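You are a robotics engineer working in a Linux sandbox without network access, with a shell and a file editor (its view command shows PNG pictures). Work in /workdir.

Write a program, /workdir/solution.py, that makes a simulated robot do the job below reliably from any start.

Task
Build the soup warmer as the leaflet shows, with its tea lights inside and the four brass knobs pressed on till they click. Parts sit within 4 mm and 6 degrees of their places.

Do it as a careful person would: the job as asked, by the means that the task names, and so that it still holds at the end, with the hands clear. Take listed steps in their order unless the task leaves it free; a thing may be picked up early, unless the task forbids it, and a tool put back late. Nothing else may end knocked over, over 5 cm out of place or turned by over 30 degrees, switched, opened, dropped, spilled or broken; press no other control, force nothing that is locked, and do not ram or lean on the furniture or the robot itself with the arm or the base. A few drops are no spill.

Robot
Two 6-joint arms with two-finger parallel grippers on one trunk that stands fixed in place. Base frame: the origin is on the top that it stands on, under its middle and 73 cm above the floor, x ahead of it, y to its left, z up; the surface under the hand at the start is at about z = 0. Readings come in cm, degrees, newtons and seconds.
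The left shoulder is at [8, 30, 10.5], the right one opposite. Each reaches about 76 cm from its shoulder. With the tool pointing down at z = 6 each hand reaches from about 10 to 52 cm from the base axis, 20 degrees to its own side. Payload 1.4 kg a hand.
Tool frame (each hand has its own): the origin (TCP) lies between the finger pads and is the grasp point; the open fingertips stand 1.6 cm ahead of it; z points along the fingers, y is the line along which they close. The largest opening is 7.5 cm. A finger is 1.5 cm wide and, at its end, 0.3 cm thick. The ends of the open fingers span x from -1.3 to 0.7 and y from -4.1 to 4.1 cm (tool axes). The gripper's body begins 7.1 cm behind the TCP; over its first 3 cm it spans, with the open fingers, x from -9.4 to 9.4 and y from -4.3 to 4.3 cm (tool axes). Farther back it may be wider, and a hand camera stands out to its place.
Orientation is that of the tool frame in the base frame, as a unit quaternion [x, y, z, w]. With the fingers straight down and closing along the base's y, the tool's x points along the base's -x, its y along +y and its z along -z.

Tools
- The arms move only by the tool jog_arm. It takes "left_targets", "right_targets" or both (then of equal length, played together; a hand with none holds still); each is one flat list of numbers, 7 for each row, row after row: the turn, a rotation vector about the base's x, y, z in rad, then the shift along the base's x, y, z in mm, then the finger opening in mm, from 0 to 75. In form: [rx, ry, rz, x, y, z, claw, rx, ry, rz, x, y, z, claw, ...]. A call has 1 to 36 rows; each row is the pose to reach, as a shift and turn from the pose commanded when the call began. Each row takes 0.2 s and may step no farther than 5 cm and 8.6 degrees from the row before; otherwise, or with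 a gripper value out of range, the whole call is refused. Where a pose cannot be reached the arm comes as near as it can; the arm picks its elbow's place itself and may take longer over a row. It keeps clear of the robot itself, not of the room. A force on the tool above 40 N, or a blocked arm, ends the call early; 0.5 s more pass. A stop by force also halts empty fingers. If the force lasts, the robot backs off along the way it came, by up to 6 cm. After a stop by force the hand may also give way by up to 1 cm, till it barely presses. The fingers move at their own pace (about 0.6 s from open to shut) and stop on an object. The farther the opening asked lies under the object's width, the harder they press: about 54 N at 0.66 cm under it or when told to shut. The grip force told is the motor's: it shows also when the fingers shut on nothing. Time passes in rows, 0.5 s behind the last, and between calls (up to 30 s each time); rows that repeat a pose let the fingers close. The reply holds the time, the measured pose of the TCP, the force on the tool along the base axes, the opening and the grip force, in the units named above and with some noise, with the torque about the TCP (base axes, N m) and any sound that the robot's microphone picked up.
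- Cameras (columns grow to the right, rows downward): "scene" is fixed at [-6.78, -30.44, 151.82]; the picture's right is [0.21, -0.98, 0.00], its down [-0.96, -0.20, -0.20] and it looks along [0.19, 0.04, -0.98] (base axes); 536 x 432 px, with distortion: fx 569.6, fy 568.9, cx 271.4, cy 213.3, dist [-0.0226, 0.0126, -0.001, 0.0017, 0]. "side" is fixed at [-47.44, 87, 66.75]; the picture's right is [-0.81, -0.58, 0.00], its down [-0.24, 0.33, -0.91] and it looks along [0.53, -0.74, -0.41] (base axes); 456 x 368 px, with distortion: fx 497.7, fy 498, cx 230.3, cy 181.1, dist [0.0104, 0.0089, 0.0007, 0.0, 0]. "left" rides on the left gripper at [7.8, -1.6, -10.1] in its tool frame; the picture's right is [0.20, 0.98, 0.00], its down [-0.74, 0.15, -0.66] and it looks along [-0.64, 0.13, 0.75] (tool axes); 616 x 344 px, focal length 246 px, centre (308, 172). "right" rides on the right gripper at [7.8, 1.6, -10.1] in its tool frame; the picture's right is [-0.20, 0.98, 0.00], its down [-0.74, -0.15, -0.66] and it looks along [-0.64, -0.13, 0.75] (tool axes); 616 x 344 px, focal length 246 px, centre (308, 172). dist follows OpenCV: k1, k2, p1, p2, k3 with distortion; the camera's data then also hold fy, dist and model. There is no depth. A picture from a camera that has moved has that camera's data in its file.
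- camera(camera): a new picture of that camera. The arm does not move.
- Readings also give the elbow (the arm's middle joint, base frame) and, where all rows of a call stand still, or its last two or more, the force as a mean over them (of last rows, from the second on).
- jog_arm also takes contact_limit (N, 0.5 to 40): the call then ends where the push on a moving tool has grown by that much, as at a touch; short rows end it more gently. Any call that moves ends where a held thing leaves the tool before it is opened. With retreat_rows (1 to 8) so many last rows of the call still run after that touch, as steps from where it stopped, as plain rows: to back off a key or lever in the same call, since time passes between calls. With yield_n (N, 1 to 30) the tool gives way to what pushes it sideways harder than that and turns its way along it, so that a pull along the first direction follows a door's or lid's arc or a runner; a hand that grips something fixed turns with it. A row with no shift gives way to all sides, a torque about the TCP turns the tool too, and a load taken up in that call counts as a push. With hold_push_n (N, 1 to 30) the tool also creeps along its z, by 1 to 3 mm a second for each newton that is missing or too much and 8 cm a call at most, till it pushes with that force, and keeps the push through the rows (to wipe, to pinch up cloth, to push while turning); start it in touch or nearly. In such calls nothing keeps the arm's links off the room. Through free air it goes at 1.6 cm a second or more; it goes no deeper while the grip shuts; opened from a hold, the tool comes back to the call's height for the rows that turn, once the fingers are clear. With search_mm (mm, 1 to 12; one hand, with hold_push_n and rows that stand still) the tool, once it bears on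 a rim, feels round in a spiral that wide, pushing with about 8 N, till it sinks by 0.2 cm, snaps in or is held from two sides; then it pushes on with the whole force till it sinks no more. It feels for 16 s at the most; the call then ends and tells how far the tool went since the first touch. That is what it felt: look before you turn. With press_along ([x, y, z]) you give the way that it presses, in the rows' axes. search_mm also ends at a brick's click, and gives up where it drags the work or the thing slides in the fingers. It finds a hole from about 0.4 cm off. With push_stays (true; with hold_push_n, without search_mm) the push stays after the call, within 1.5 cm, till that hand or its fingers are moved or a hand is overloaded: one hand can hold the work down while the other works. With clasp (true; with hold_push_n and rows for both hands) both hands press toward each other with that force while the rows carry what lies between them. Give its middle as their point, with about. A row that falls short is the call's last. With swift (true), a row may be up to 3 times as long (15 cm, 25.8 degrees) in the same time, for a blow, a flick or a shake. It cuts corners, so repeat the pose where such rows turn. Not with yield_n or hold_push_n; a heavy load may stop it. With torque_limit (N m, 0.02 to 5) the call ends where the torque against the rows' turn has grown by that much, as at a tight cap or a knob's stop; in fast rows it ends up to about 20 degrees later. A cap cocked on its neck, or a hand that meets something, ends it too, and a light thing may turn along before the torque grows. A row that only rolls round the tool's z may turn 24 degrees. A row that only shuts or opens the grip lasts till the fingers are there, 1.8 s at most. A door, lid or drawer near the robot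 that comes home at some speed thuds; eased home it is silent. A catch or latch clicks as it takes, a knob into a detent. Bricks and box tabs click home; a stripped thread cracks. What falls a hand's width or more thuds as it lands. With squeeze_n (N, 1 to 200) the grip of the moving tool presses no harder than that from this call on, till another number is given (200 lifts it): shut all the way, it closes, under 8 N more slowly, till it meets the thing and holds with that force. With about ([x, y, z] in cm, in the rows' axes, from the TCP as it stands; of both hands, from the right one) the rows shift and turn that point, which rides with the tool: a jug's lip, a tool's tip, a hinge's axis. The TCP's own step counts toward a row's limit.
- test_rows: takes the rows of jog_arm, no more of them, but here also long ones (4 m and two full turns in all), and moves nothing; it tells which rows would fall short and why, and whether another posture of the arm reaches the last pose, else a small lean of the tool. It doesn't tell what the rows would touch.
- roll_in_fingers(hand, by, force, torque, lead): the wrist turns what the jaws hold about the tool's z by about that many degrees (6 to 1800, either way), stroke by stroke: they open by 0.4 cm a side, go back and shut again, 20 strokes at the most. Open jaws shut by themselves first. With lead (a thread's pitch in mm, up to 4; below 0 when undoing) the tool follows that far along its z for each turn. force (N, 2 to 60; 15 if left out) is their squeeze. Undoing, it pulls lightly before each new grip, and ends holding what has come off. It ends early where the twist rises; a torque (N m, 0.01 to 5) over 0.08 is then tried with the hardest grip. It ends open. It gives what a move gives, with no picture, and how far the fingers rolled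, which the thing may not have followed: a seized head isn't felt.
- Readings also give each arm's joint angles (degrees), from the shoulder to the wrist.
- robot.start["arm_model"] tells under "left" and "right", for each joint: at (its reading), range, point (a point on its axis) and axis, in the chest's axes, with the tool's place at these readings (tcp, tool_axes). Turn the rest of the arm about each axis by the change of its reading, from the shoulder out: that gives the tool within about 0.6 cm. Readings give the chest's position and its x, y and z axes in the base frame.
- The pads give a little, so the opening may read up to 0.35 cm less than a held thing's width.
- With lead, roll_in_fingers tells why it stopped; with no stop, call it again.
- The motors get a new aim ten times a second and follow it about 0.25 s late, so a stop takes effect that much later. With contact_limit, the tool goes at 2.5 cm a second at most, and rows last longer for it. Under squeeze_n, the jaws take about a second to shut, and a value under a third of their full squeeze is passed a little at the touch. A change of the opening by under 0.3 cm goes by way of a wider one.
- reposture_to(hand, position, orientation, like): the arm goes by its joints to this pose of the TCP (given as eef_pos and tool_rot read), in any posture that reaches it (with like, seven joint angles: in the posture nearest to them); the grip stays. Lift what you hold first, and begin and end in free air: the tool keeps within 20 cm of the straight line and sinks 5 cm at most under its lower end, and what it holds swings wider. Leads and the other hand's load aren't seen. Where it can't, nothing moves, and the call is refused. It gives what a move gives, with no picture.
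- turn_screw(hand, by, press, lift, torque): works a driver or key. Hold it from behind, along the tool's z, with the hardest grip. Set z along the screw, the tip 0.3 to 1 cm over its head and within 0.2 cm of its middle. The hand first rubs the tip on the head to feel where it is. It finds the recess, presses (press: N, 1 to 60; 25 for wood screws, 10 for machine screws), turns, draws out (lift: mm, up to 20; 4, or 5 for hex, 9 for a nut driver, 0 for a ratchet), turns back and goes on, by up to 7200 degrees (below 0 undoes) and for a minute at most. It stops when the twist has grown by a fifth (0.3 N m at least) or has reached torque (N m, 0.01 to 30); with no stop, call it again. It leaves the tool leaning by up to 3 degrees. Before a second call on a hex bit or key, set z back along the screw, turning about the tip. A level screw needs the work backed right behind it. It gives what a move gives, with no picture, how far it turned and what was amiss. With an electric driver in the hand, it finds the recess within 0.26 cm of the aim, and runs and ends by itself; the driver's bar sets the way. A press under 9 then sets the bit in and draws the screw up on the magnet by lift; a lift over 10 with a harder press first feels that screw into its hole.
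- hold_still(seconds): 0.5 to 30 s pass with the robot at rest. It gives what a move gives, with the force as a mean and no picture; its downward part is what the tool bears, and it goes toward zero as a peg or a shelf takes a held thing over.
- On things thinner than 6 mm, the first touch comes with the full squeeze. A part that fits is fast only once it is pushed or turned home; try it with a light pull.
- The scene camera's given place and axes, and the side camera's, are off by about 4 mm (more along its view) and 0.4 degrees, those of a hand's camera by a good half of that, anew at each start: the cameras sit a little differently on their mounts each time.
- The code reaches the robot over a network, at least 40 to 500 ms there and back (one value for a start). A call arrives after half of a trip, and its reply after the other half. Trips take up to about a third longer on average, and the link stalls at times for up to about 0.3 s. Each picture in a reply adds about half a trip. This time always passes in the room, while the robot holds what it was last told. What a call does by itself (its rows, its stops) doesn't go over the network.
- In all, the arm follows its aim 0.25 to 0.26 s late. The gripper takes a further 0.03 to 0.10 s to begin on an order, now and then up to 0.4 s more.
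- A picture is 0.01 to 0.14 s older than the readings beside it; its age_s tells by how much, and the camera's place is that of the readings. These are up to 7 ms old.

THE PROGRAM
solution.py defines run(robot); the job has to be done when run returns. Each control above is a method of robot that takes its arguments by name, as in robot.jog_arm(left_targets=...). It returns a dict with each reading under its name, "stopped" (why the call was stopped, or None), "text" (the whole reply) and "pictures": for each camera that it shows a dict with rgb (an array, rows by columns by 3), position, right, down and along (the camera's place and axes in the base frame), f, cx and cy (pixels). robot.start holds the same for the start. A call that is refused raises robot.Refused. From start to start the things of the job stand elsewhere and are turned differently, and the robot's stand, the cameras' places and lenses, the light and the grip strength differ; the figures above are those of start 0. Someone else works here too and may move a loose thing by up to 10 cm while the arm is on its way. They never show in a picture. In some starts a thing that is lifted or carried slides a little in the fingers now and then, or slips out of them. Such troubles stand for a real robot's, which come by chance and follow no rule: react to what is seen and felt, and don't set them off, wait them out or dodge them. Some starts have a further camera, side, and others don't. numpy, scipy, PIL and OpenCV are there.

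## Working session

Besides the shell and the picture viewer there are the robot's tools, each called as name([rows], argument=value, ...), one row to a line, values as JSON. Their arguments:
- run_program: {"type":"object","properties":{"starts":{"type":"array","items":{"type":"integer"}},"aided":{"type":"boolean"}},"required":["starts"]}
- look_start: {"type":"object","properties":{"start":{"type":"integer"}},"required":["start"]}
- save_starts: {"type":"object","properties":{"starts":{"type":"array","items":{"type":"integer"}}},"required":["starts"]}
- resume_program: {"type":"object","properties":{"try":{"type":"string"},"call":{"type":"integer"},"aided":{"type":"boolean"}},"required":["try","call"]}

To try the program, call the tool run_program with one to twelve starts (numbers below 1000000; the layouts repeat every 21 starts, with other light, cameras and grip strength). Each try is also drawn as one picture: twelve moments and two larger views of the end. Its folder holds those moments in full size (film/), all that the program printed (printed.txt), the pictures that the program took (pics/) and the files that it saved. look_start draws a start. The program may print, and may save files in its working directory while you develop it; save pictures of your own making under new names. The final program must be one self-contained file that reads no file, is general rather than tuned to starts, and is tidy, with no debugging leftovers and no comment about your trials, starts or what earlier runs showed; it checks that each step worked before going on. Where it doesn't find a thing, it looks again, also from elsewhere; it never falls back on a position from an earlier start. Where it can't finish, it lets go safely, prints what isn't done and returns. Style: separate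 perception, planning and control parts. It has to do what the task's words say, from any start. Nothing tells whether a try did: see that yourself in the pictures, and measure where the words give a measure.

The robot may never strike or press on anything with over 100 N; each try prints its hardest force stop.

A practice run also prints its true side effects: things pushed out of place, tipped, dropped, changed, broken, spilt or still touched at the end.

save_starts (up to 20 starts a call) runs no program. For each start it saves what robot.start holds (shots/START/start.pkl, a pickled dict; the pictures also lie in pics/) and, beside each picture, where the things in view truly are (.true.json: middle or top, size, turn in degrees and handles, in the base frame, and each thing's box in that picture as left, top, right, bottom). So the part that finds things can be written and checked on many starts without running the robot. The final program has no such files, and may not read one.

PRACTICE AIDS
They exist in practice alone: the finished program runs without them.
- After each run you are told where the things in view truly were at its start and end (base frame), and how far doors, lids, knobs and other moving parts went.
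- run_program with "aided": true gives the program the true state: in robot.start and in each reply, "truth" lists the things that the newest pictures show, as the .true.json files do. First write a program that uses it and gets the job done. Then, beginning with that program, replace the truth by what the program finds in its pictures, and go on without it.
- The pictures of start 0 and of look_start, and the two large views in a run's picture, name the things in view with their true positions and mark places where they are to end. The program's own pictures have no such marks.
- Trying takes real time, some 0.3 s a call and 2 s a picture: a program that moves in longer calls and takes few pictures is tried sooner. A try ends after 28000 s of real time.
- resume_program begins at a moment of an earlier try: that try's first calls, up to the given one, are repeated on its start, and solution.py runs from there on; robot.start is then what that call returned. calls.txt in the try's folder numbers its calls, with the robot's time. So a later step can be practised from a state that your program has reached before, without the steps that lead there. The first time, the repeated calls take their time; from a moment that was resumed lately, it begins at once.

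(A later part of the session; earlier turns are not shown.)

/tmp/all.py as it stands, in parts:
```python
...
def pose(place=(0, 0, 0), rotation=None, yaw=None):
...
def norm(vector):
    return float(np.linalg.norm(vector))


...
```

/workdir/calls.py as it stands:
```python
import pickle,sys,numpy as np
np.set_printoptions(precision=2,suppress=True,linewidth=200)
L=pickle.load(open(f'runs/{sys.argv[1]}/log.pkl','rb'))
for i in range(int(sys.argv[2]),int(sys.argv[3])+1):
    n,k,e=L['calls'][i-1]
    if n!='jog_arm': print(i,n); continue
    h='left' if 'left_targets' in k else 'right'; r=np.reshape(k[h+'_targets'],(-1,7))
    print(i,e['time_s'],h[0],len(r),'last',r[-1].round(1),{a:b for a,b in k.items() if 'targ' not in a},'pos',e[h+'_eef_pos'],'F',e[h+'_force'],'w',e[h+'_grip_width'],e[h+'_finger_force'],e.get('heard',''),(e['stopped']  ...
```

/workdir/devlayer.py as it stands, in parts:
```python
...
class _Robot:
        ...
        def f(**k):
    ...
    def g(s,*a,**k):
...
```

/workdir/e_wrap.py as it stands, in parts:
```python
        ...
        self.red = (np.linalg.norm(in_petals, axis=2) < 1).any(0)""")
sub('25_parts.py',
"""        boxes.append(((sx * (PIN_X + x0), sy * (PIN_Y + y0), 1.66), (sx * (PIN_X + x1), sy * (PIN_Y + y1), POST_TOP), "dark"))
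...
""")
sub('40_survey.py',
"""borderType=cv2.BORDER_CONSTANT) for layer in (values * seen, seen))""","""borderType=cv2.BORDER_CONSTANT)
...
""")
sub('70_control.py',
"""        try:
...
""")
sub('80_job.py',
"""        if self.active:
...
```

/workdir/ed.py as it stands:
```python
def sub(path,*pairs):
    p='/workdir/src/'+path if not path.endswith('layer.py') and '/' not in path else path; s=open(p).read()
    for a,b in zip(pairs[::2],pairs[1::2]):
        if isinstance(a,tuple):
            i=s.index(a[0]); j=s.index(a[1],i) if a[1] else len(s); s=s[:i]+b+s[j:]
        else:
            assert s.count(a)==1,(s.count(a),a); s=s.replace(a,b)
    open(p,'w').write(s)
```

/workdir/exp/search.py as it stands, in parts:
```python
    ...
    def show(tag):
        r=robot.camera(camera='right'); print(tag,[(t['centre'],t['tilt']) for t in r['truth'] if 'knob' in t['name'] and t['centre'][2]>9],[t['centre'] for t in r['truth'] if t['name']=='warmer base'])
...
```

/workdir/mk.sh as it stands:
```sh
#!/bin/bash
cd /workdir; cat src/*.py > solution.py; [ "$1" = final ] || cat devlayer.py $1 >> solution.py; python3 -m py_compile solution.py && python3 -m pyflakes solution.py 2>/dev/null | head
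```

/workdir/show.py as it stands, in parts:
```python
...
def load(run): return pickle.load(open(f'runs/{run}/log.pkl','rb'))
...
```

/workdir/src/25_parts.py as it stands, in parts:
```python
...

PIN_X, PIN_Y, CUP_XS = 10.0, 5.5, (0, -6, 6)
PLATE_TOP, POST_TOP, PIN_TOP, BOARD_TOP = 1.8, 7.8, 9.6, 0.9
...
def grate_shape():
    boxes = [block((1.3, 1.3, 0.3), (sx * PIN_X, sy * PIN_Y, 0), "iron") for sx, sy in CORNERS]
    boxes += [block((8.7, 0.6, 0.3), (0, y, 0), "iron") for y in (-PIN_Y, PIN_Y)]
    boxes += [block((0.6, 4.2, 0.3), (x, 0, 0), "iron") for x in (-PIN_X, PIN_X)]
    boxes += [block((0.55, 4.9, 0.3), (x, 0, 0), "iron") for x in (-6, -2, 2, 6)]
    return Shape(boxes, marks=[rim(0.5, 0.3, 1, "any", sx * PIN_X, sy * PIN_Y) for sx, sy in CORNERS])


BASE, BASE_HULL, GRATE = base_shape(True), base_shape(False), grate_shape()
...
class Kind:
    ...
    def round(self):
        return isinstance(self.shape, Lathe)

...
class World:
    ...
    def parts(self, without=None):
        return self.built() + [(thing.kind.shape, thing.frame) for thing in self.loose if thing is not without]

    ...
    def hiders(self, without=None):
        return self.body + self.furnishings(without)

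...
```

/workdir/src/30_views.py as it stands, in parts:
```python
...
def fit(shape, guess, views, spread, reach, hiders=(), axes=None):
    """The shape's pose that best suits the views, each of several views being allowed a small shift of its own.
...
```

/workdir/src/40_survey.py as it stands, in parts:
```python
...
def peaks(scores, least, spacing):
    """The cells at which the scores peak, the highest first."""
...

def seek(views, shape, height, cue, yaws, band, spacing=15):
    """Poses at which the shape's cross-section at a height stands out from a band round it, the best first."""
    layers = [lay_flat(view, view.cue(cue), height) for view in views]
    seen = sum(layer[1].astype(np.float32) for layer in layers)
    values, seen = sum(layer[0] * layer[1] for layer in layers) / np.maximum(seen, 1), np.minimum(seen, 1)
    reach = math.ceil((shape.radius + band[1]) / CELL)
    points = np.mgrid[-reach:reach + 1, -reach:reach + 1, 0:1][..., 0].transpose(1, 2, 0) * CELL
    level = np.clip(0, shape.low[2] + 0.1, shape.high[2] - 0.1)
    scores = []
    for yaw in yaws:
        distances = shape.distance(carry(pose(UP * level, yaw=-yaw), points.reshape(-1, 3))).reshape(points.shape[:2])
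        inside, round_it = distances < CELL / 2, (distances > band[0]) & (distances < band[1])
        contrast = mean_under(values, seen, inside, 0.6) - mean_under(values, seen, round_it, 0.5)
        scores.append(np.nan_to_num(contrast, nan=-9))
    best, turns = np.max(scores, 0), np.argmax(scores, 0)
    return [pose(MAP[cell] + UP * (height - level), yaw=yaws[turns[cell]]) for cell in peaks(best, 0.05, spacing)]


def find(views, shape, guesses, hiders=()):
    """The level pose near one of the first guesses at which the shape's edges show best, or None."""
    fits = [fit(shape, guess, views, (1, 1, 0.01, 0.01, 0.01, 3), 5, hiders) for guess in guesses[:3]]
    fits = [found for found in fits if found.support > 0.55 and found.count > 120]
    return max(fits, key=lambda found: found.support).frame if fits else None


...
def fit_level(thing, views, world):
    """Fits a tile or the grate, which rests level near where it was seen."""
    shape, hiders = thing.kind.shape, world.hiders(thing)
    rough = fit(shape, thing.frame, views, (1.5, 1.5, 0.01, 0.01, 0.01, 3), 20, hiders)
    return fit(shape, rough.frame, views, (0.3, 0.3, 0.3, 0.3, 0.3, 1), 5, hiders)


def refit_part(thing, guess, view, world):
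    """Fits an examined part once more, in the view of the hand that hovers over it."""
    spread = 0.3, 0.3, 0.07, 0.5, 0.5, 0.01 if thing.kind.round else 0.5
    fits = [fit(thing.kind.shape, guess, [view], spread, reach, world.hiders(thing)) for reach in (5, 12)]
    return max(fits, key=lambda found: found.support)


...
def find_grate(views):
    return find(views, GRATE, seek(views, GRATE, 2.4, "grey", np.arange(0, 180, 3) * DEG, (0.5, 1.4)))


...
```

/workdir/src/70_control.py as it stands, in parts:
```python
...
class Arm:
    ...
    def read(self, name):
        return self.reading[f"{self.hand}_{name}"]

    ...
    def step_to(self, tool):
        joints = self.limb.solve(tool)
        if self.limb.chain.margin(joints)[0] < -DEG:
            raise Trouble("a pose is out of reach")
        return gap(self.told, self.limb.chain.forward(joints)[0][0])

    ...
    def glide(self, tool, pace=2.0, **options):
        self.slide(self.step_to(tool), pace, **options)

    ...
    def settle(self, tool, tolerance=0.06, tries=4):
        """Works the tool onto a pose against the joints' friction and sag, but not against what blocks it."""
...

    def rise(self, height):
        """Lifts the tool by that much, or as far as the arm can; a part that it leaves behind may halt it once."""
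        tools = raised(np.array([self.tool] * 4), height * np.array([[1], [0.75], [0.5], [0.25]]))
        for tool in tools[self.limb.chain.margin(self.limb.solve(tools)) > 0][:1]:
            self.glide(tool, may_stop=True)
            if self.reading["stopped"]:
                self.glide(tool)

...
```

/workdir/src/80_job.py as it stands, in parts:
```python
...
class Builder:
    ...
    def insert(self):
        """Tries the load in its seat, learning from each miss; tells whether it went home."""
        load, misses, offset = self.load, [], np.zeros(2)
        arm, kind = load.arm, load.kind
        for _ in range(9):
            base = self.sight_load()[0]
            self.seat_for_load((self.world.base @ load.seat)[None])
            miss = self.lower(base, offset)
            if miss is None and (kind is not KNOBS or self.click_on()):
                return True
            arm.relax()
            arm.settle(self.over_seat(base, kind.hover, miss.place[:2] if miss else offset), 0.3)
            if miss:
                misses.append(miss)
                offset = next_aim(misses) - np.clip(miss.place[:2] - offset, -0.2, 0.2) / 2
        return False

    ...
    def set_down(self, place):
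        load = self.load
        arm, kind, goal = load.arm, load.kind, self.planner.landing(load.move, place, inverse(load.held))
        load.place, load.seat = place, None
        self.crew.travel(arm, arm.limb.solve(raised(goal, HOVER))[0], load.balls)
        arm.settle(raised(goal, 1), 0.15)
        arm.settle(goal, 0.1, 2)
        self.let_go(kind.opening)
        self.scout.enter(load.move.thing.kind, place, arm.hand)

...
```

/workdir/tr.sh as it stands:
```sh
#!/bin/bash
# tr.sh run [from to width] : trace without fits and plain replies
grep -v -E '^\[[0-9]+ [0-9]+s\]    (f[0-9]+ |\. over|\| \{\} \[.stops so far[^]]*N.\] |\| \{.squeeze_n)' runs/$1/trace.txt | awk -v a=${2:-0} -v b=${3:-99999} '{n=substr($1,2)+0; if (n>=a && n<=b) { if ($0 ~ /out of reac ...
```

```bash
cd /workdir && ./tr.sh 032_start107 465 510 150; echo; ./tr.sh 032_start114 975 1000 150 | head -12; timeout 20 python3 calls.py 032_start114 980 990 | cut -c1-150; grep STOP runs/032_start108/trace.txt | cut -c1-100
```

```text
[466] . in [-0.6 0.1 34.4 -0.3 -0.2 -0.3] 3.8 3.46 [0. 0.]
[469] . in [-1.2 0.4 1.5 0. -0.4 0.1] -0.15 0.18 [0. 0.]
[471] confirm short tile 1 right
[475] -> truth [31.8, 12.2, 4.6] y3.0 T0 SEATED
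[475] examine grate[38.8 30.3 2.4]T0 left
[484] -> truth [39.0, 30.5, 2.4] y-90.0 T0 grate[38.7 30.4 2.4]T0l-0.11
[484] pick left grate[38.7 30.4 2.4]T0l c0.1 ->0 [32.2 2. 8.1]T0 pitch10
[493] | {} ['stopped in row 5 (left hand): the held thing left the tool; the commanded pose is now the measured one'] STOP stopped in row 5 (left hand
[495] TROUBLE a grate slipped out of the fingers
[495] recover
[497] miss
[497] examine grate[38.7 30.4 2.4]T0l left
[503] -> truth [38.6, 30.7, 2.4] y-90.0 T0 grate[38.3 30.6 2.4]T0l-0.11
[503] pick left grate[38.3 30.6 2.4]T0l c0.1 ->0 [32.2 2. 8.1]T0 pitch10

[978] TROUBLE a knob does not go into its seat
[978] -> truth [38.4, 9.7, 12.4] y53.0 T1 NOT
[978] recover
[979] set_down
[985] | {} ['stopped in row 1 (left hand): the force on the tool passed its limit at 45 N (the readings are from after the stop); the commanded pose i
[985] TROUBLE the left arm stopped in row 1 (left hand): the force on the tool passed its limit at 45 N (the readings are from after the stop); the co
[985] recover
[986] set_down
[991] | {} ['stopped in row 1 (left hand): the force on the tool passed its limit at 62 N (the readings are from after the stop); the commanded pose i
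[992] examine knob[15. 9. 1.]T0l left
[999] -> truth [15.1, 8.9, 0.9] y-31.0 T0 knob[15. 9.1 0.8]T0l+0.11
[999] pick left knob[15. 9.1 0.8]T0l c1.2 ->2 [38. 10.2 9.3]T0 pitch10
980 test_rows
981 1205.8 l 13 last [  -0.    -0.    -1.3 -244.5   -5.6    0.5    0. ] {} pos [12.88, 8.37, 16.74] F [3.2, 0.7, -0.4] w 2.02 50.0  
982 1207.6 l 6 last [   0.     0.    -0.    -5.    -4.2 -116.5    0. ] {} pos [12.31, 7.93, 5.13] F [0.2, -0.8, 1.8] w 2.02 50.2  
983 1208.9 l 4 last [ -0.   -0.    0.    0.1  -0.5 -25.9   0. ] {} pos [12.17, 7.86, 2.64] F [-2.2, 2.6, 2.5] w 2.02 49.6  
984 1209.7 l 1 last [ 0.  -0.   0.   1.5  0.2 -1.   0. ] {} pos [12.26, 7.88, 2.64] F [-1.6, 1.7, 5.5] w 2.02 49.8  
985 1210.7 l 1 last [  0.   -0.    0.    0.3  -0.3 -11.3   0. ] {} pos [12.18, 7.92, 2.78] F [0.9, 0.7, 0.6] w 2.02 50.3  stopped in row 1 (left hand)
986 1212.0 l 4 last [ 0.  -0.  -0.   0.3 -0.  35.7  0. ] {} pos [12.22, 7.99, 5.8] F [2.3, -1.2, -5.0] w 2.02 50.2  
987 test_rows
988 1213.4 l 3 last [-0.   0.   0.   1.6 -0.4 -7.1  0. ] {} pos [12.3, 7.87, 5.36] F [-2.0, -0.2, 1.5] w 2.02 50.1  
989 1214.7 l 4 last [  0.    0.    0.    0.2   0.1 -28.2   0. ] {} pos [12.24, 7.81, 2.72] F [3.5, 2.6, 1.2] w 2.02 50.9  
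990 1215.5 l 1 last [  0.    0.    0.    0.5   0.4 -12.1   0. ] {} pos [12.24, 7.84, 2.54] F [-2.2, 14.8, 29.0] w 2.02 50.0  
[737 1015s]    | {} ['stopped in row 1 (right hand): the force on the tool passed its limit at 40 N 
```

```bash
cd /workdir && ./tr.sh 032_start114 770 979 120 | grep -v wriggle | tail -16; python3 - <<'EOF'
import pickle,numpy as np
L=pickle.load(open('runs/032_start114/log.pkl','rb'))
last=None
for i in range(780,1000):
    n,k,e=L['calls'][i-1]
    if n=='camera':
        p=np.array(e['left_eef_pos']); T=[t for t in e.get('truth',[]) if 'knob' in t['name']]
        if T:
            t=min(T,key=lambda t:np.linalg.norm(t['centre']-p)); d=(t['centre']-p).round(1)
            if last is None or abs(d-last).max()>0.25: print(i,d,t['tilt'],end=' | '); last=d
EOF
echo; grep GRATE runs/032_start113/trace.txt | head -12 | cut -c1-130; timeout 20 python3 calls.py 032_start108 731 738 | cut -c1-190
```

```text
[939] . in [0.4 1. 3.6 0.3 -0.9 0.1] 0.45 0.36 [-0.07 0.11]
[942] . in [0.8 1.4 2.9 0.7 -0.5 0.1] -0.15 0.29 [-0.07 0.11]
[943] | {'hold_push_n': 20, 'press_along': [0, 0, -1]} [] [2.1, -4.3, 18.2] 2.03 50.2
[944] | {'hold_push_n': 2, 'press_along': [0, 0, -1]} [] [-0.9, 0.3, 6.4] 2.03 49.8
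[946] | {'hold_push_n': 28, 'press_along': [0, 0, -1]} [] [-1.0, -2.3, 24.8] 2.03 49.7
[947] | {'hold_push_n': 2, 'press_along': [0, 0, -1]} [] [-1.2, -0.1, 8.3] 2.03 49.9
[966] . in [0.2 1.7 4.5 0.1 -0.5 0.2] 0.45 0.45 [-0.07 0.11]
[969] . in [0.6 1.1 3. 0.8 -0.3 0.1] -0.15 0.3 [-0.07 0.11]
[970] | {'hold_push_n': 20, 'press_along': [0, 0, -1]} [] [1.2, -4.3, 18.0] 2.02 50.2
[971] | {'hold_push_n': 2, 'press_along': [0, 0, -1]} [] [-1.1, 0.6, 5.9] 2.02 50.1
[973] | {'hold_push_n': 28, 'press_along': [0, 0, -1]} [] [-0.6, -2.5, 25.2] 2.02 50.1
[974] | {'hold_push_n': 2, 'press_along': [0, 0, -1]} [] [-1.2, 2.7, 7.7] 2.02 50.3
[978] TROUBLE a knob does not go into its seat
[978] -> truth [38.4, 9.7, 12.4] y53.0 T1 NOT
[978] recover
[979] set_down

[6 8s]    f3 GRATE sup 0.58 n876 d1.3 at [35.05 20.85  2.4 ] T0 moved [-0.5  3.5  0.  -0.  -0.   0.2]
[6 8s]    f4 GRATE sup 0.29 n902 d1.4 at [ 35.79 -39.05   2.4 ] T0 moved [-2.1  1.5  0.   0.  -0.  -1.1]
[6 8s]    f5 GRATE sup 0.23 n1024 d1.6 at [19.48 20.26  2.4 ] T0 moved [-0.2 -2.4 -0.   0.   0.   0.3]
[540 767s]    f492 GRATE sup 0.53 n1056 d1.2 at [34.67 20.89  2.4 ] T0 moved [-3.8  0.4  0.  -0.  -0.  -0.2]
[540 767s]    f493 GRATE sup 0.56 n1051 d1.4 at [34.66 20.88  2.45] T0 moved [-0.1 -0.   0.5 -0.2 -0.2 -0. ]
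[544 772s]    f494 GRATE sup 0.49 n575 d0.2 at [34.61 20.89  2.45] T0 moved [-0.5  0.  -0.   0.3 -0.1 -0.1]
[544 772s]    f495 GRATE sup 0.39 n574 d0.2 at [34.65 20.89  2.5 ] T1 moved [-0.   0.   0.5  0.  -1.3 -0.4]
[553 782s]    f496 GRATE sup 0.51 n527 d0.1 at [34.16 20.86  5.8 ] T1 moved [ 1.3  0.2  0.1 -0.   0.3  0.4]
[553 782s]    f497 GRATE sup 0.51 n529 d0.1 at [34.17 20.86  5.8 ] T1 moved [ 1.3  0.2  0.2 -0.1  0.2  0.4]
[553 782s]    f498 GRATE sup 0.41 n522 d0.1 at [34.12 20.8   5.97] T1 moved [ 0.4 -0.3  2.1 -0.8  7.3 -0.1]
[553 782s]    f499 GRATE sup 0.32 n539 d0.2 at [34.15 20.9   5.82] T7 moved [ 1.6  0.6  0.2  0.2 -1.8  0.6]
[557 788s]    f500 GRATE sup 0.48 n528 d0.1 at [35.32 -6.24 11.77] T0 moved [-0.1  0.2  0.1 -0.2 -0.1 -0.1]
731 1005.3 r 1 last [ 0.  -0.   0.   0.9  2.3 -3.8  0. ] {} pos [33.71, 9.97, 10.96] F [-5.5, -5.8, -2.4] w 2.04 53.9  
732 1006.9 r 4 last [-0.  -0.   0.   0.2  1.8 -2.8  0. ] {} pos [33.65, 10.05, 11.0] F [0.2, 0.6, 1.7] w 2.04 54.3  
733 camera
734 1010.2 r 10 last [0. 0. 0. 0. 0. 0. 0.] {'hold_push_n': 20, 'press_along': [0, 0, -1]} pos [33.55, 10.0, 10.65] F [-0.8, -2.4, 16.3] w 2.04 53.4 snap 
735 1012.9 r 10 last [0. 0. 0. 0. 0. 0. 0.] {'hold_push_n': 2, 'press_along': [0, 0, -1]} pos [33.53, 10.0, 10.7] F [-6.1, -7.7, 5.9] w 2.03 54.3  
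736 1013.9 r 1 last [0. 0. 0. 0. 0. 2. 0.] {} pos [33.56, 10.01, 10.71] F [-4.6, -5.8, 5.1] w 2.03 54.1  
737 1015.0 r 1 last [ 0.   0.   0.   0.   0.   0.  29.6] {} pos [33.6, 9.87, 10.3] F [-5.3, -4.3, -2.4] w 3.52 0.1  stopped in row 1 (right hand): the force on the to
738 1016.6 r 4 last [-0.   0.   0.   0.5 -0.7 39.9 29.6] {} pos [33.59, 9.91, 14.37] F [-1.4, -2.9, -1.4] w 2.92 0.0  Traceback (most recent call last):
  File "<stdin>", line 7, in <module>
KeyError: 'left_eef_pos'
```

```bash
cd /workdir && ./tr.sh 032_start114 740 900 120 | grep -v "wriggle\|: 2," | head -24; python3 - <<'EOF'
import pickle,numpy as np
L=pickle.load(open('runs/032_start114/log.pkl','rb'))
last=None
for i in range(740,1000):
    n,k,e=L['calls'][i-1]
    if 'left_eef_pos' in e: p=np.array(e['left_eef_pos'])
    if n=='camera':
        T=[t for t in e.get('truth',[]) if 'knob' in t['name']]
        if T:
            t=min(T,key=lambda t:np.linalg.norm(t['centre']-p)); d=(t['centre']-p).round(1)
            if last is None or abs(d-last).max()>0.25: print(i,t['centre'],d,t['tilt'],end=' | '); last=d
EOF
```

```text
[744] set_down
[752] examine knob[15. -3. 1.2]T90r right
[758] -> truth [15.4, -2.5, 1.1] y151.0 T90 knob[14.8 -2.8 1.1]T90r+0.19
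[758] examine knob[14.8 -2.8 1.1]T90r left
[769] -> truth [15.4, -2.5, 1.1] y151.0 T90 knob[15. -2.5 1.1]T90rl+0.19+0.02
[769] pick left knob[15. -2.5 1.1]T90rl c5.3 ->2 [38.4 9.9 9.4]T0 pitch50
[779] seat 2
[794] . in [-0.3 0. 4.4 0.3 -1.2 0.3] 0.45 0.44 [0. 0.]
[797] . in [0.2 0.5 5.1 1. -0.4 0.2] -0.15 0.51 [0. 0.]
[798] | {'hold_push_n': 20, 'press_along': [0, 0, -1]} [] [0.4, -2.6, 17.0] 2.09 50.0
[801] | {'hold_push_n': 28, 'press_along': [0, 0, -1]} [] [-0.8, -4.0, 23.7] 2.08 50.1
[821] . in [-1.2 -0.6 12.2 0.4 1.7 -0.3] 0.45 1.22 [0. 0.]
[840] . in [1.7 -0.8 12.5 0.9 2.8 -0.6] 0.45 1.25 [0.18 -0.09]
[853] . in [0.1 0.7 4.3 -0.1 -1.1 -0.1] 0.45 0.43 [-0.07 0.11]
[856] . in [0.7 1.1 4.3 0.7 -0.2 0. ] -0.15 0.43 [-0.07 0.11]
[857] | {'hold_push_n': 20, 'press_along': [0, 0, -1]} [] [1.2, -1.9, 16.9] 2.08 49.9
[860] | {'hold_push_n': 28, 'press_along': [0, 0, -1]} [] [-1.0, -1.4, 25.9] 2.08 49.5
[874] . in [0.1 1.5 3.3 0.3 -1.2 -0. ] 0.45 0.33 [-0.07 0.11]
[877] . in [0.5 0.9 3. 0.8 -0.5 -0. ] -0.15 0.3 [-0.07 0.11]
[878] | {'hold_push_n': 20, 'press_along': [0, 0, -1]} [] [0.0, -2.5, 17.9] 2.08 50.1
[881] | {'hold_push_n': 28, 'press_along': [0, 0, -1]} [] [1.6, -4.7, 24.7] 2.08 50.2
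[892] . in [0.5 1.2 5.1 0.3 -0.4 -0. ] 0.45 0.51 [-0.07 0.11]
[895] . in [0.1 1. 3. 0.8 -0.7 -0.2] -0.15 0.3 [-0.07 0.11]
[896] | {'hold_push_n': 20, 'press_along': [0, 0, -1]} [] [-1.7, -1.5, 17.8] 2.08 50.3
744 [27.6, 9.5, 9.4] [ 17.1 -38.  -12. ] 0 | 766 [15.4, -2.5, 1.1] [ 1.5  2.2 -6.3] 90 | 769 [15.4, -2.5, 1.1] [ 0.7  1.4 -6.4] 90 | 773 [15.4, -2.5, 1.1] [ 0.8  0.9 -5.6] 90 | 779 [15.2, -2.3, 4.6] [ 0.7  0.8 -2.1] 90 | 783 [38.5, 9.3, 12.9] [ 1.2  1.  -0.4] 1 | 794 [38.6, 9.8, 9.7] [ 1.5  1.2 -0.4] 1 | 996 [15.1, 8.9, 0.9] [ 1.5  1.9 -6.5] 0 | 999 [15.1, 8.9, 0.9] [ 2.8  1.3 -6.1] 0 | 
```

```bash
cd /workdir && python3 - <<'EOF'
from ed import sub
sub('40_survey.py',
'''def seek(views, shape, height, cue, yaws, band, spacing=15):
    """Poses at which the shape's cross-section at a height stands out from a band round it, the best first."""''',
'''def seek(views, shape, height, cue, yaws, band):
    """Up to three poses at which the shape's cross-section at a height stands out from a band round it."""''',
"for cell in peaks(best, 0.05, spacing)]","for cell in peaks(best, 0.05, 15)[:3]]",
'''def find(views, shape, guesses, hiders=()):
    """The level pose near one of the first guesses at which the shape's edges show best, or None."""
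    fits = [fit(shape, guess, views, (1, 1, 0.01, 0.01, 0.01, 3), 5, hiders) for guess in guesses[:3]]
''','''def lookalikes(shape, frame):
    """The poses that a sighting may stand for: the grate's bars can be mistaken for one another."""
    return [frame @ pose((bars * BAR_PITCH, 0, 0)) for bars in ((0, -1, 1, -2, 2) if shape is GRATE else (0,))]


def find(views, shape, guesses):
    """The level pose near one of the guesses at which the shape's edges show best, or None."""
    fits = [fit(shape, frame, views, (1, 1, 0.01, 0.01, 0.01, 3), 5)
            for guess in guesses for frame in lookalikes(shape, guess)]
''',
('''    shape, hiders = thing.kind.shape, world.hiders(thing)
    rough =''','''

def refit_part'''),
'''    shape, hiders, fits = thing.kind.shape, world.hiders(thing), []
    for frame in lookalikes(shape, thing.frame):
        rough = fit(shape, frame, views, (1.5, 1.5, 0.01, 0.01, 0.01, 3), 20, hiders)
        fits.append(fit(shape, rough.frame, views, (0.3, 0.3, 0.3, 0.3, 0.3, 1), 5, hiders))
    return max(fits, key=lambda found: found.support)
''')
sub('25_parts.py',
"PIN_X, PIN_Y, CUP_XS = 10.0, 5.5, (0, -6, 6)","PIN_X, PIN_Y, CUP_XS, BAR_PITCH = 10.0, 5.5, (0, -6, 6), 4.0",
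'''(x, 0, 0), "iron") for x in (-6, -2, 2, 6)]''','''(i * BAR_PITCH, 0, 0), "iron") for i in (-1.5, -0.5, 0.5, 1.5)]''')
sub('80_job.py',
'''        load, misses, offset = self.load, [], np.zeros(2)
        arm, kind = load.arm, load.kind
        for _ in range(9):
''','''        load, misses, offset, patience = self.load, [], np.zeros(2), 9
        arm, kind = load.arm, load.kind
        while patience > 0:
''',
'''            if miss:
                misses.append(miss)
''','''            patience -= 1 if miss else 5
            if miss:
                misses.append(miss)
''',
'''        arm.settle(goal, 0.1, 2)
''','''        arm.touch_down(goal)
''')
sub('70_control.py',
'''    def rise(self, height):''','''    def touch_down(self, tool):
        """Eases the tool down onto a pose, or as far as a firm touch."""
        for _ in range(2):
            self.glide(tool, 0.4, may_stop=True, contact_limit=15)
            if self.reading["stopped"] or norm(self.step_to(tool)[:3]) < 0.2:
                break

    def rise(self, height):''')
EOF
./mk.sh; cat > t_g1.py <<'EOF'
exec(open('/workdir/show.py').read().split("if __name__")[0])
for d in sorted(sum([glob.glob(f'runs/{p}*') for p in sys.argv[1:]],[])):
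    run=d[5:]; L=load(run); I=[i for i,f in enumerate(L['fits']) if f['shape']=='GRATE']
    tr=[t for c in L['calls'][:12] for t in c[2].get('truth',[]) if t['name']=='warmer grate'][0]['centre']
    s=[i for i in I if L['fits'][i]['n']<30]; f,S,V,H=parts(run,L,s[-1]); t=time.time(); g=find_grate(V)
    e=[i for i in I if L['fits'][i]['n']>=30]
    R=[f['F'][1] for f in L['fits'] if f['shape']=='RACK']; B=[f['F'][1] for f in L['fits'][:4] if f['shape']=='BASE']
    print(run,len(V),'sup',round(max(L['fits'][i]['F'][1] for i in s),2),None if g is None else (g[:2,3]-tr[:2]).round(1),'exam',[round(L['fits'][i]['F'][1],2).item() for i in e[1:4]],'rack',round(max(R),2),'base',round(max(B),2),round(time.time()-t,1))
EOF
OMP_NUM_THREADS=1 timeout 500 python3 t_g1.py 032 031
```

```text
031_start100 2 sup 0.84 [0.7 1.6] exam [0.76, 0.68, 0.68] rack 0.81 base 0.84 3.2
031_start102 2 sup 0.91 [-0.2  0.6] exam [0.81, 0.71, 0.71] rack 0.8 base 0.79 2.7
031_start103 3 sup 0.89 [-0.3  0.9] exam [0.81, 0.69, 0.69] rack 0.81 base 0.8 2.7
031_start86 2 sup 0.89 [-0.2  1.2] exam [0.73, 0.64, 0.64] rack 0.82 base 0.82 2.6
031_start87 2 sup 0.88 [ 0.8 -1. ] exam [0.7, 0.65, 0.64] rack 0.81 base 0.86 2.7
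031_start89 2 sup 0.91 [-0.2  0.8] exam [0.77, 0.69, 0.7] rack 0.8 base 0.71 2.9
031_start90 2 sup 0.87 [-1.2 -0.6] exam [0.82, 0.69, 0.69] rack 0.58 base 0.83 3.0
031_start94 2 sup 0.9 [-0.5 -0. ] exam [0.81, 0.7, 0.7] rack 0.84 base 0.76 3.0
031_start95 3 sup 0.82 [-0.3 -0.1] exam [0.81, 0.65, 0.65] rack 0.83 base 0.85 3.0
031_start96 2 sup 0.87 [-0.8  1.3] exam [0.75, 0.71, 0.71] rack 0.83 base 0.82 3.1
031_start97 2 sup 0.9 [-0.5 -0.8] exam [0.79, 0.7, 0.7] rack 0.92 base 0.74 3.0
031_start99 2 sup 0.87 [ 0.1 -0.6] exam [0.73, 0.69, 0.69] rack 0.82 base 0.83 3.0
032_start105 3 sup 0.83 [-0.7  0.7] exam [0.76, 0.69, 0.68] rack 0.84 base 0.78 3.8
032_start106 2 sup 0.87 [-0.7 -0.6] exam [0.68, 0.64, 0.64] rack 0.79 base 0.82 3.3
032_start107 2 sup 0.9 [-0.2 -0.2] exam [0.8, 0.67, 0.67] rack 0.83 base 0.85 3.9
032_start108 2 sup 0.94 [0.4 0. ] exam [0.67, 0.62, 0.63] rack 0.87 base 0.79 4.2
032_start109 3 sup 0.83 [0.8 0.5] exam [0.7, 0.63, 0.63] rack 0.85 base 0.79 3.9
032_start110 2 sup 0.88 [0.3 0.2] exam [0.74, 0.66, 0.66] rack 0.83 base 0.76 4.2
032_start111 2 sup 0.91 [-0.  0.] exam [0.8, 0.68, 0.68] rack 0.84 base 0.9 4.1
032_start112 2 sup 0.92 [-0.5  0. ] exam [0.81, 0.72, 0.69] rack 0.97 base 0.72 4.2
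032_start113 2 sup 0.58 [ 1.  -0.6] exam [0.56, 0.49, 0.39] rack 0.85 base 0.87 4.3
032_start114 2 sup 0.86 [-0.1  0.1] exam [0.57, 0.57, 0.61] rack 0.81 base 0.9 4.2
032_start115 2 sup 0.85 [-0.3  0.7] exam [0.71, 0.69, 0.7] rack 0.84 base 0.81 3.8
032_start117 2 sup 0.94 [0.7 1.2] exam [0.75, 0.66, 0.65] rack 0.85 base 0.8 4.1
```

```bash
cd /workdir && grep "RACK" runs/031_start90/trace.txt | head -3 | cut -c1-130; grep "examine.*tile" -A3 runs/031_start90/trace.txt | cut -c1-140 | head -8; grep "GRATE" runs/032_start114/trace.txt | head -9 | cut -c1-130; timeout 60 python3 show.py 031_start90 6 032_start114 $(grep "GRATE" runs/032_start114/trace.txt | sed -n 5p | sed 's/.* f\([0-9]*\) .*/\1/') r=130 s=2 c=2
```

```text
[6 8s]    f6 RACK sup 0.23 n338 d1.6 at [36.03 19.78  3.7 ] T0 moved [-5.7  4.8 -0.  -0.   0.   0.4]
[6 8s]    f7 RACK sup 0.58 n153 d2.1 at [ 38.51 -40.46   3.7 ] T0 moved [-13.9 -15.6  -0.    0.   -0.  -10.9]
[6 8s]    f8 RACK sup 0.16 n557 d1.5 at [ -4.58 -24.29   3.7 ] T0 moved [ 2.2 -6.9 -0.   0.   0.  -0.1]
[271 349s] examine long tile[ 38.5 -40.5   3.7]T0 right
[278 358s]    f203 BOARD sup 0.48 n54 d2.9 at [31.34 19.22 -0.01] T0 moved [-1.  -1.5 -0.1  0.  -0.  -0. ]
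[278 358s]    f204 BOARD sup 0.65 n66 d1.4 at [ 32.02 -41.33   0.  ] T0 moved [-0.2 -3.5  0.  -0.  -0.  -0.1]
[278 358s]    f205 LONG_TILE sup 0.80 n829 d1.2 at [ 37.77 -41.27   3.7 ] T0 moved [-7.4 -8.1  0.  -0.  -0.  -4.2]
--
[278 358s] examine long tile[ 43.9 -40.1   3.7]T0 right
[284 364s]    f207 BOARD sup 0.00 n0 d4.3 at [31.44 19.37  0.  ] T0 moved [0. 0. 0. 0. 0. 0.]
[284 364s]    f208 BOARD sup 0.77 n67 d1.5 at [ 31.85 -41.28   0.01] T0 moved [-1.7  0.5  0.1 -0.  -0.   0. ]
[6 8s]    f3 GRATE sup 0.86 n1135 d1.3 at [38.92 30.61  2.4 ] T0 moved [ 2.2 -0.9 -0.   0.   0.  -0.2]
[6 8s]    f4 GRATE sup 0.30 n447 d1.7 at [41.68 46.5   2.4 ] T0 moved [-3.2 -1.  -0.   0.  -0.  -1.8]
[6 8s]    f5 GRATE sup 0.16 n1536 d1.3 at [39.57 14.61  2.4 ] T0 moved [ 5.7  1.1 -0.  -0.   0.   1. ]
[551 663s]    f645 GRATE sup 0.57 n1083 d1.2 at [38.5  30.69  2.4 ] T0 moved [-4.2  0.8  0.  -0.  -0.   0.2]
[551 663s]    f646 GRATE sup 0.57 n1082 d1.4 at [38.49 30.69  2.44] T0 moved [-0.  -0.   0.4 -0.2 -0.3 -0. ]
[555 669s]    f647 GRATE sup 0.57 n575 d0.2 at [38.29 30.77  2.45] T0 moved [-2.   0.8  0.1 -0.   0.4  0.1]
[555 669s]    f648 GRATE sup 0.61 n576 d0.1 at [38.28 30.77  2.45] T0 moved [-2.1  0.8  0.1 -0.1  0.5  0.1]
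[563 676s]    f649 GRATE sup 0.60 n521 d0.1 at [38.01 30.75  5.88] T2 moved [ 0.5  0.3  0.5 -0.   0.2 -0.3]
[563 676s]    f650 GRATE sup 0.60 n521 d0.1 at [38.01 30.76  5.88] T2 moved [ 0.5  0.3  0.6 -0.   0.2 -0.3]
```

View /workdir/v/a.png

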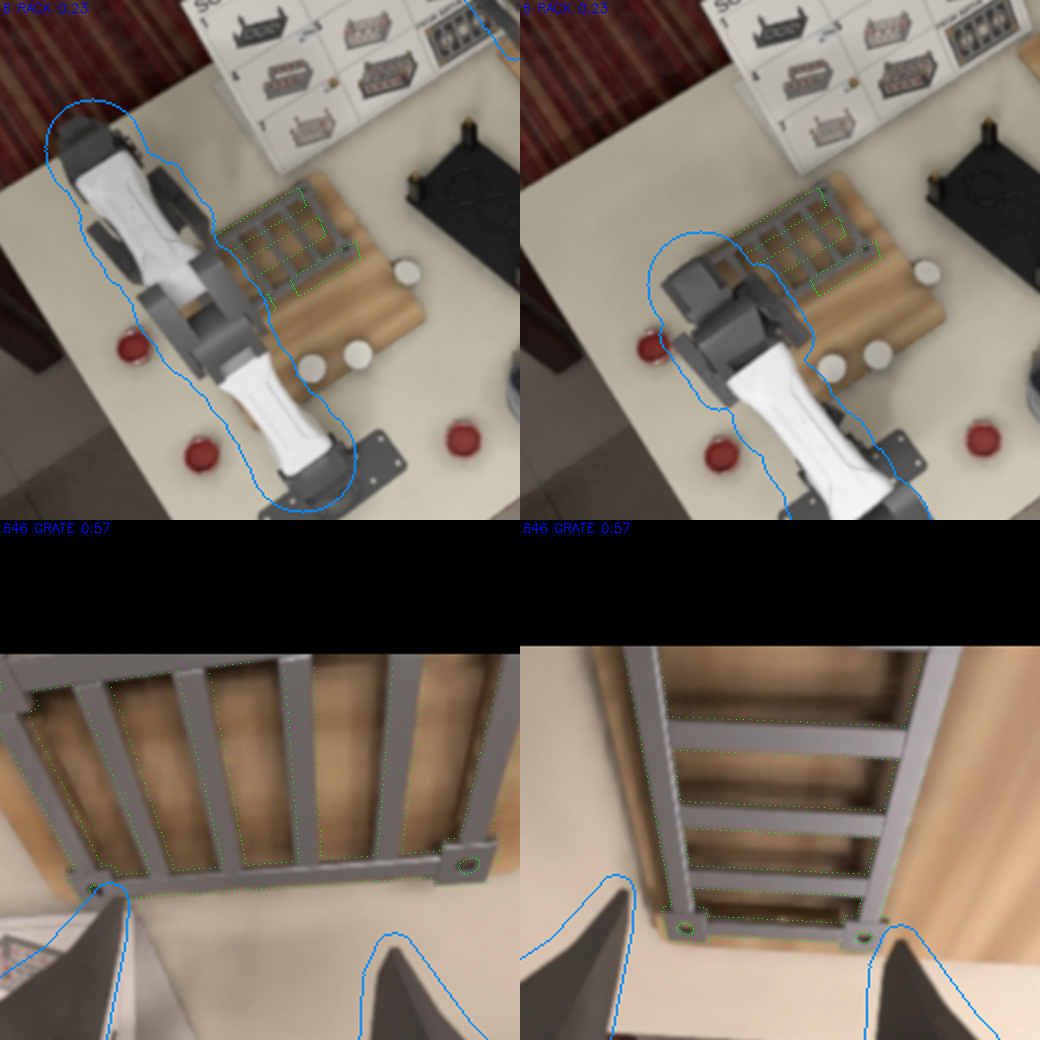

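```bash
cd /workdir && cat t_pin2.py | head -30; cat > t_g2.py <<'EOF'
exec(open('/workdir/show.py').read().split("if __name__")[0])
R=[];G=[]
for d in sorted(sum([glob.glob(f'runs/{p}*') for p in sys.argv[1:]],[])):
    run=d[5:]; L=load(run); row=[]
    for name in('BASE','GRATE','RACK'):
        s=[f for f in L['fits'] if f['shape']==name and f['n']<30 and f['views'][0][0][1]=='scene']; n=s[-1]['n']
        f=max([f for f in s if f['n']==n and f['F'][2]>120],key=lambda f:f['F'][1]); row+=[f['F'][1],f['F'][2]]
    R.append(row)
    if row[4]<.75 or row[5]<300 or row[0]<.7 or row[2]<.75: print(run,np.array(row),n)
    if run[:3] in('032',):
        e=[i for i,f in enumerate(L['fits']) if f['shape']=='GRATE' and f['n']>30]; f,S,V,H=parts(run,L,e[1]); o=[]
        for r in (0,.05,.08,.12,.16,.2):
            GRATE.rounding=r; o.append(fit(GRATE,f['guess'],V,f['spread'],5,H).support)
        G.append(o)
print(np.percentile(R,[0,5,50],axis=0)); print(np.array(G))
EOF
OMP_NUM_THREADS=1 timeout 500 python3 t_g2.py 026 027 028 029 030 031 032
```

```text
exec(open('t_kn.py').read())
PIN=Lathe([(0.39,-0.9),(0.39,0.78),(0.27,0.9)],"brass",[],0.07)
def true_base(L):
    T=[c[2]['truth'] for c in L['calls'] if c[2].get('truth')]; b=[t for TT in T for t in TT if t['name']=='warmer base'][-1]; B=pose(b['centre'][:2]+[0],yaw=b['yaw']*DEG)
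    ks={tuple(t['centre']) for TT in T[-300:] for t in TT if t['name']=='brass corner knob' and abs(t['centre'][2]-9.4)<.06}
    P=np.array([carry(inverse(B),np.array(k))[:2] for k in ks]); N=np.sign(P)*(10,5.5)
    A=np.vstack([np.c_[np.ones(len(N)),np.zeros(len(N)),-N[:,1]],np.c_[np.zeros(len(N)),np.ones(len(N)),N[:,0]],np.diag([1,1,6])]); x=np.linalg.lstsq(A,np.r_[(P-N).T.ravel(),0,0,0],rcond=None)[0]
    return pose((x[0],x[1],0),yaw=x[2])
if sys.argv[0].endswith('t_pin2.py'):
  ims=[]
  for run in sys.argv[1:]:
    L,out=rows(run); C=inverse(true_base(L)); last=None; k=0
    for r in out:
        if not 10.2<r[3][2]<13.3: continue
        key=tuple(np.sign(r[3][:2]))+(r[1],)
        k=0 if key!=last else k+1; last=key
        if k>1: continue
        f,S,V,H=parts(run,L,r[2]); B=f['F'][0]; G=B@pose((*np.sign(r[3][:2])*(10,5.5),8.7))
        F=fit(PIN,G,V,(.15,.15,.02,.01,.01,.01),5,[(GRATE,B@GRATES.seats[0]),H[-1]]); d=(inverse(B)@F.frame-inverse(B)@G)[:3,3]
        # the true base may be turned half round
        b=[t for t in L['calls'][f['n']-1][2]['truth'] if t['name']=='warmer base'][0]; flip=abs(wrap(yaw_of(B)-b['yaw']*DEG))>1.5; Z=pose(yaw=math.pi*flip)
        e=r[3]-carry(Z@C@Z,r[4])
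        print(run[4:],r[0],r[1][0],f"h{r[3][2]:.1f} err",(r[5]@e*10).round(1),'pin shift',(r[5]@d*10)[:2].round(1),f'sup{F.support:.2f} n{F.count}','left',(r[5]@(e-d)*10)[:2].round(1))
        ims.append(label(draw(V[0],[(PIN,F.frame)],around(V[0],G[:3,3],18),5,.8,[(GRATE,B@GRATES.seats[0]),H[-1]]),f"{run[9:]} {r[0]}"))
  sheet(ims[:32],8)
026_start27 [   0.82  882.      0.9  1102.      0.79  229.  ] 6
027_start51 [   0.89  944.      0.81 1046.      0.78  253.  ] 6
028_start63 [   0.68  613.      0.88 1526.      0.81  568.  ] 6
028_start69 [  0.87 874.     0.89 921.     0.84 204.  ] 6
028_start71 [  0.74 988.     0.92 927.     0.86 249.  ] 6
029_start67 [   0.93 1263.      0.82 1698.      0.81  286.  ] 9
029_start70 [   0.64  703.      0.92 1555.      0.95  520.  ] 6
029_start72 [   0.9   856.      0.84 1128.      0.8   297.  ] 6
030_start101 [   0.69  849.      0.88 1445.      0.96  501.  ] 6
030_start85 [   0.73  543.      0.86 1540.      0.75  568.  ] 6
030_start88 [   0.84 1331.      0.86 1788.      0.84  196.  ] 9
030_start92 [   0.72  990.      0.92 1118.      0.82  184.  ] 6
031_start90 [  0.83 872.     0.87 958.     0.58 153.  ] 6
032_start109 [   0.8  1341.      0.83 1881.      0.85  276.  ] 9
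032_start111 [  0.9  878.     0.91 875.     0.84 210.  ] 6
032_start113 [  0.87 882.     0.58 876.     0.85 359.  ] 6
032_start114 [   0.9   830.      0.86 1135.      0.81  292.  ] 6
[[   0.64  462.      0.58  605.      0.58  153.  ]
 [   0.71  542.05    0.82  732.85    0.78  210.95]
 [   0.8   829.      0.89 1453.5     0.83  535.5 ]]
[[0.76 0.79 0.78 0.74 0.68 0.55]
 [0.68 0.69 0.68 0.66 0.63 0.62]
 [0.8  0.8  0.78 0.7  0.67 0.67]
 [0.67 0.67 0.66 0.65 0.64 0.62]
 [0.7  0.71 0.7  0.69 0.67 0.64]
 [0.74 0.76 0.75 0.72 0.66 0.6 ]
 [0.8  0.82 0.8  0.76 0.64 0.62]
 [0.81 0.84 0.83 0.79 0.74 0.67]
 [0.56 0.55 0.51 0.46 0.47 0.49]
 [0.57 0.58 0.57 0.57 0.6  0.65]
 [0.71 0.72 0.72 0.7  0.68 0.66]
 [0.75 0.76 0.74 0.7  0.64 0.6 ]]
```

```bash
cd /workdir && python3 - <<'EOF'
from ed import sub
sub('40_survey.py',"found.support > 0.55 and found.count > 120]","found.support > 0.55 and found.count > 180]")
EOF
./mk.sh
```

```text
(no output)
```

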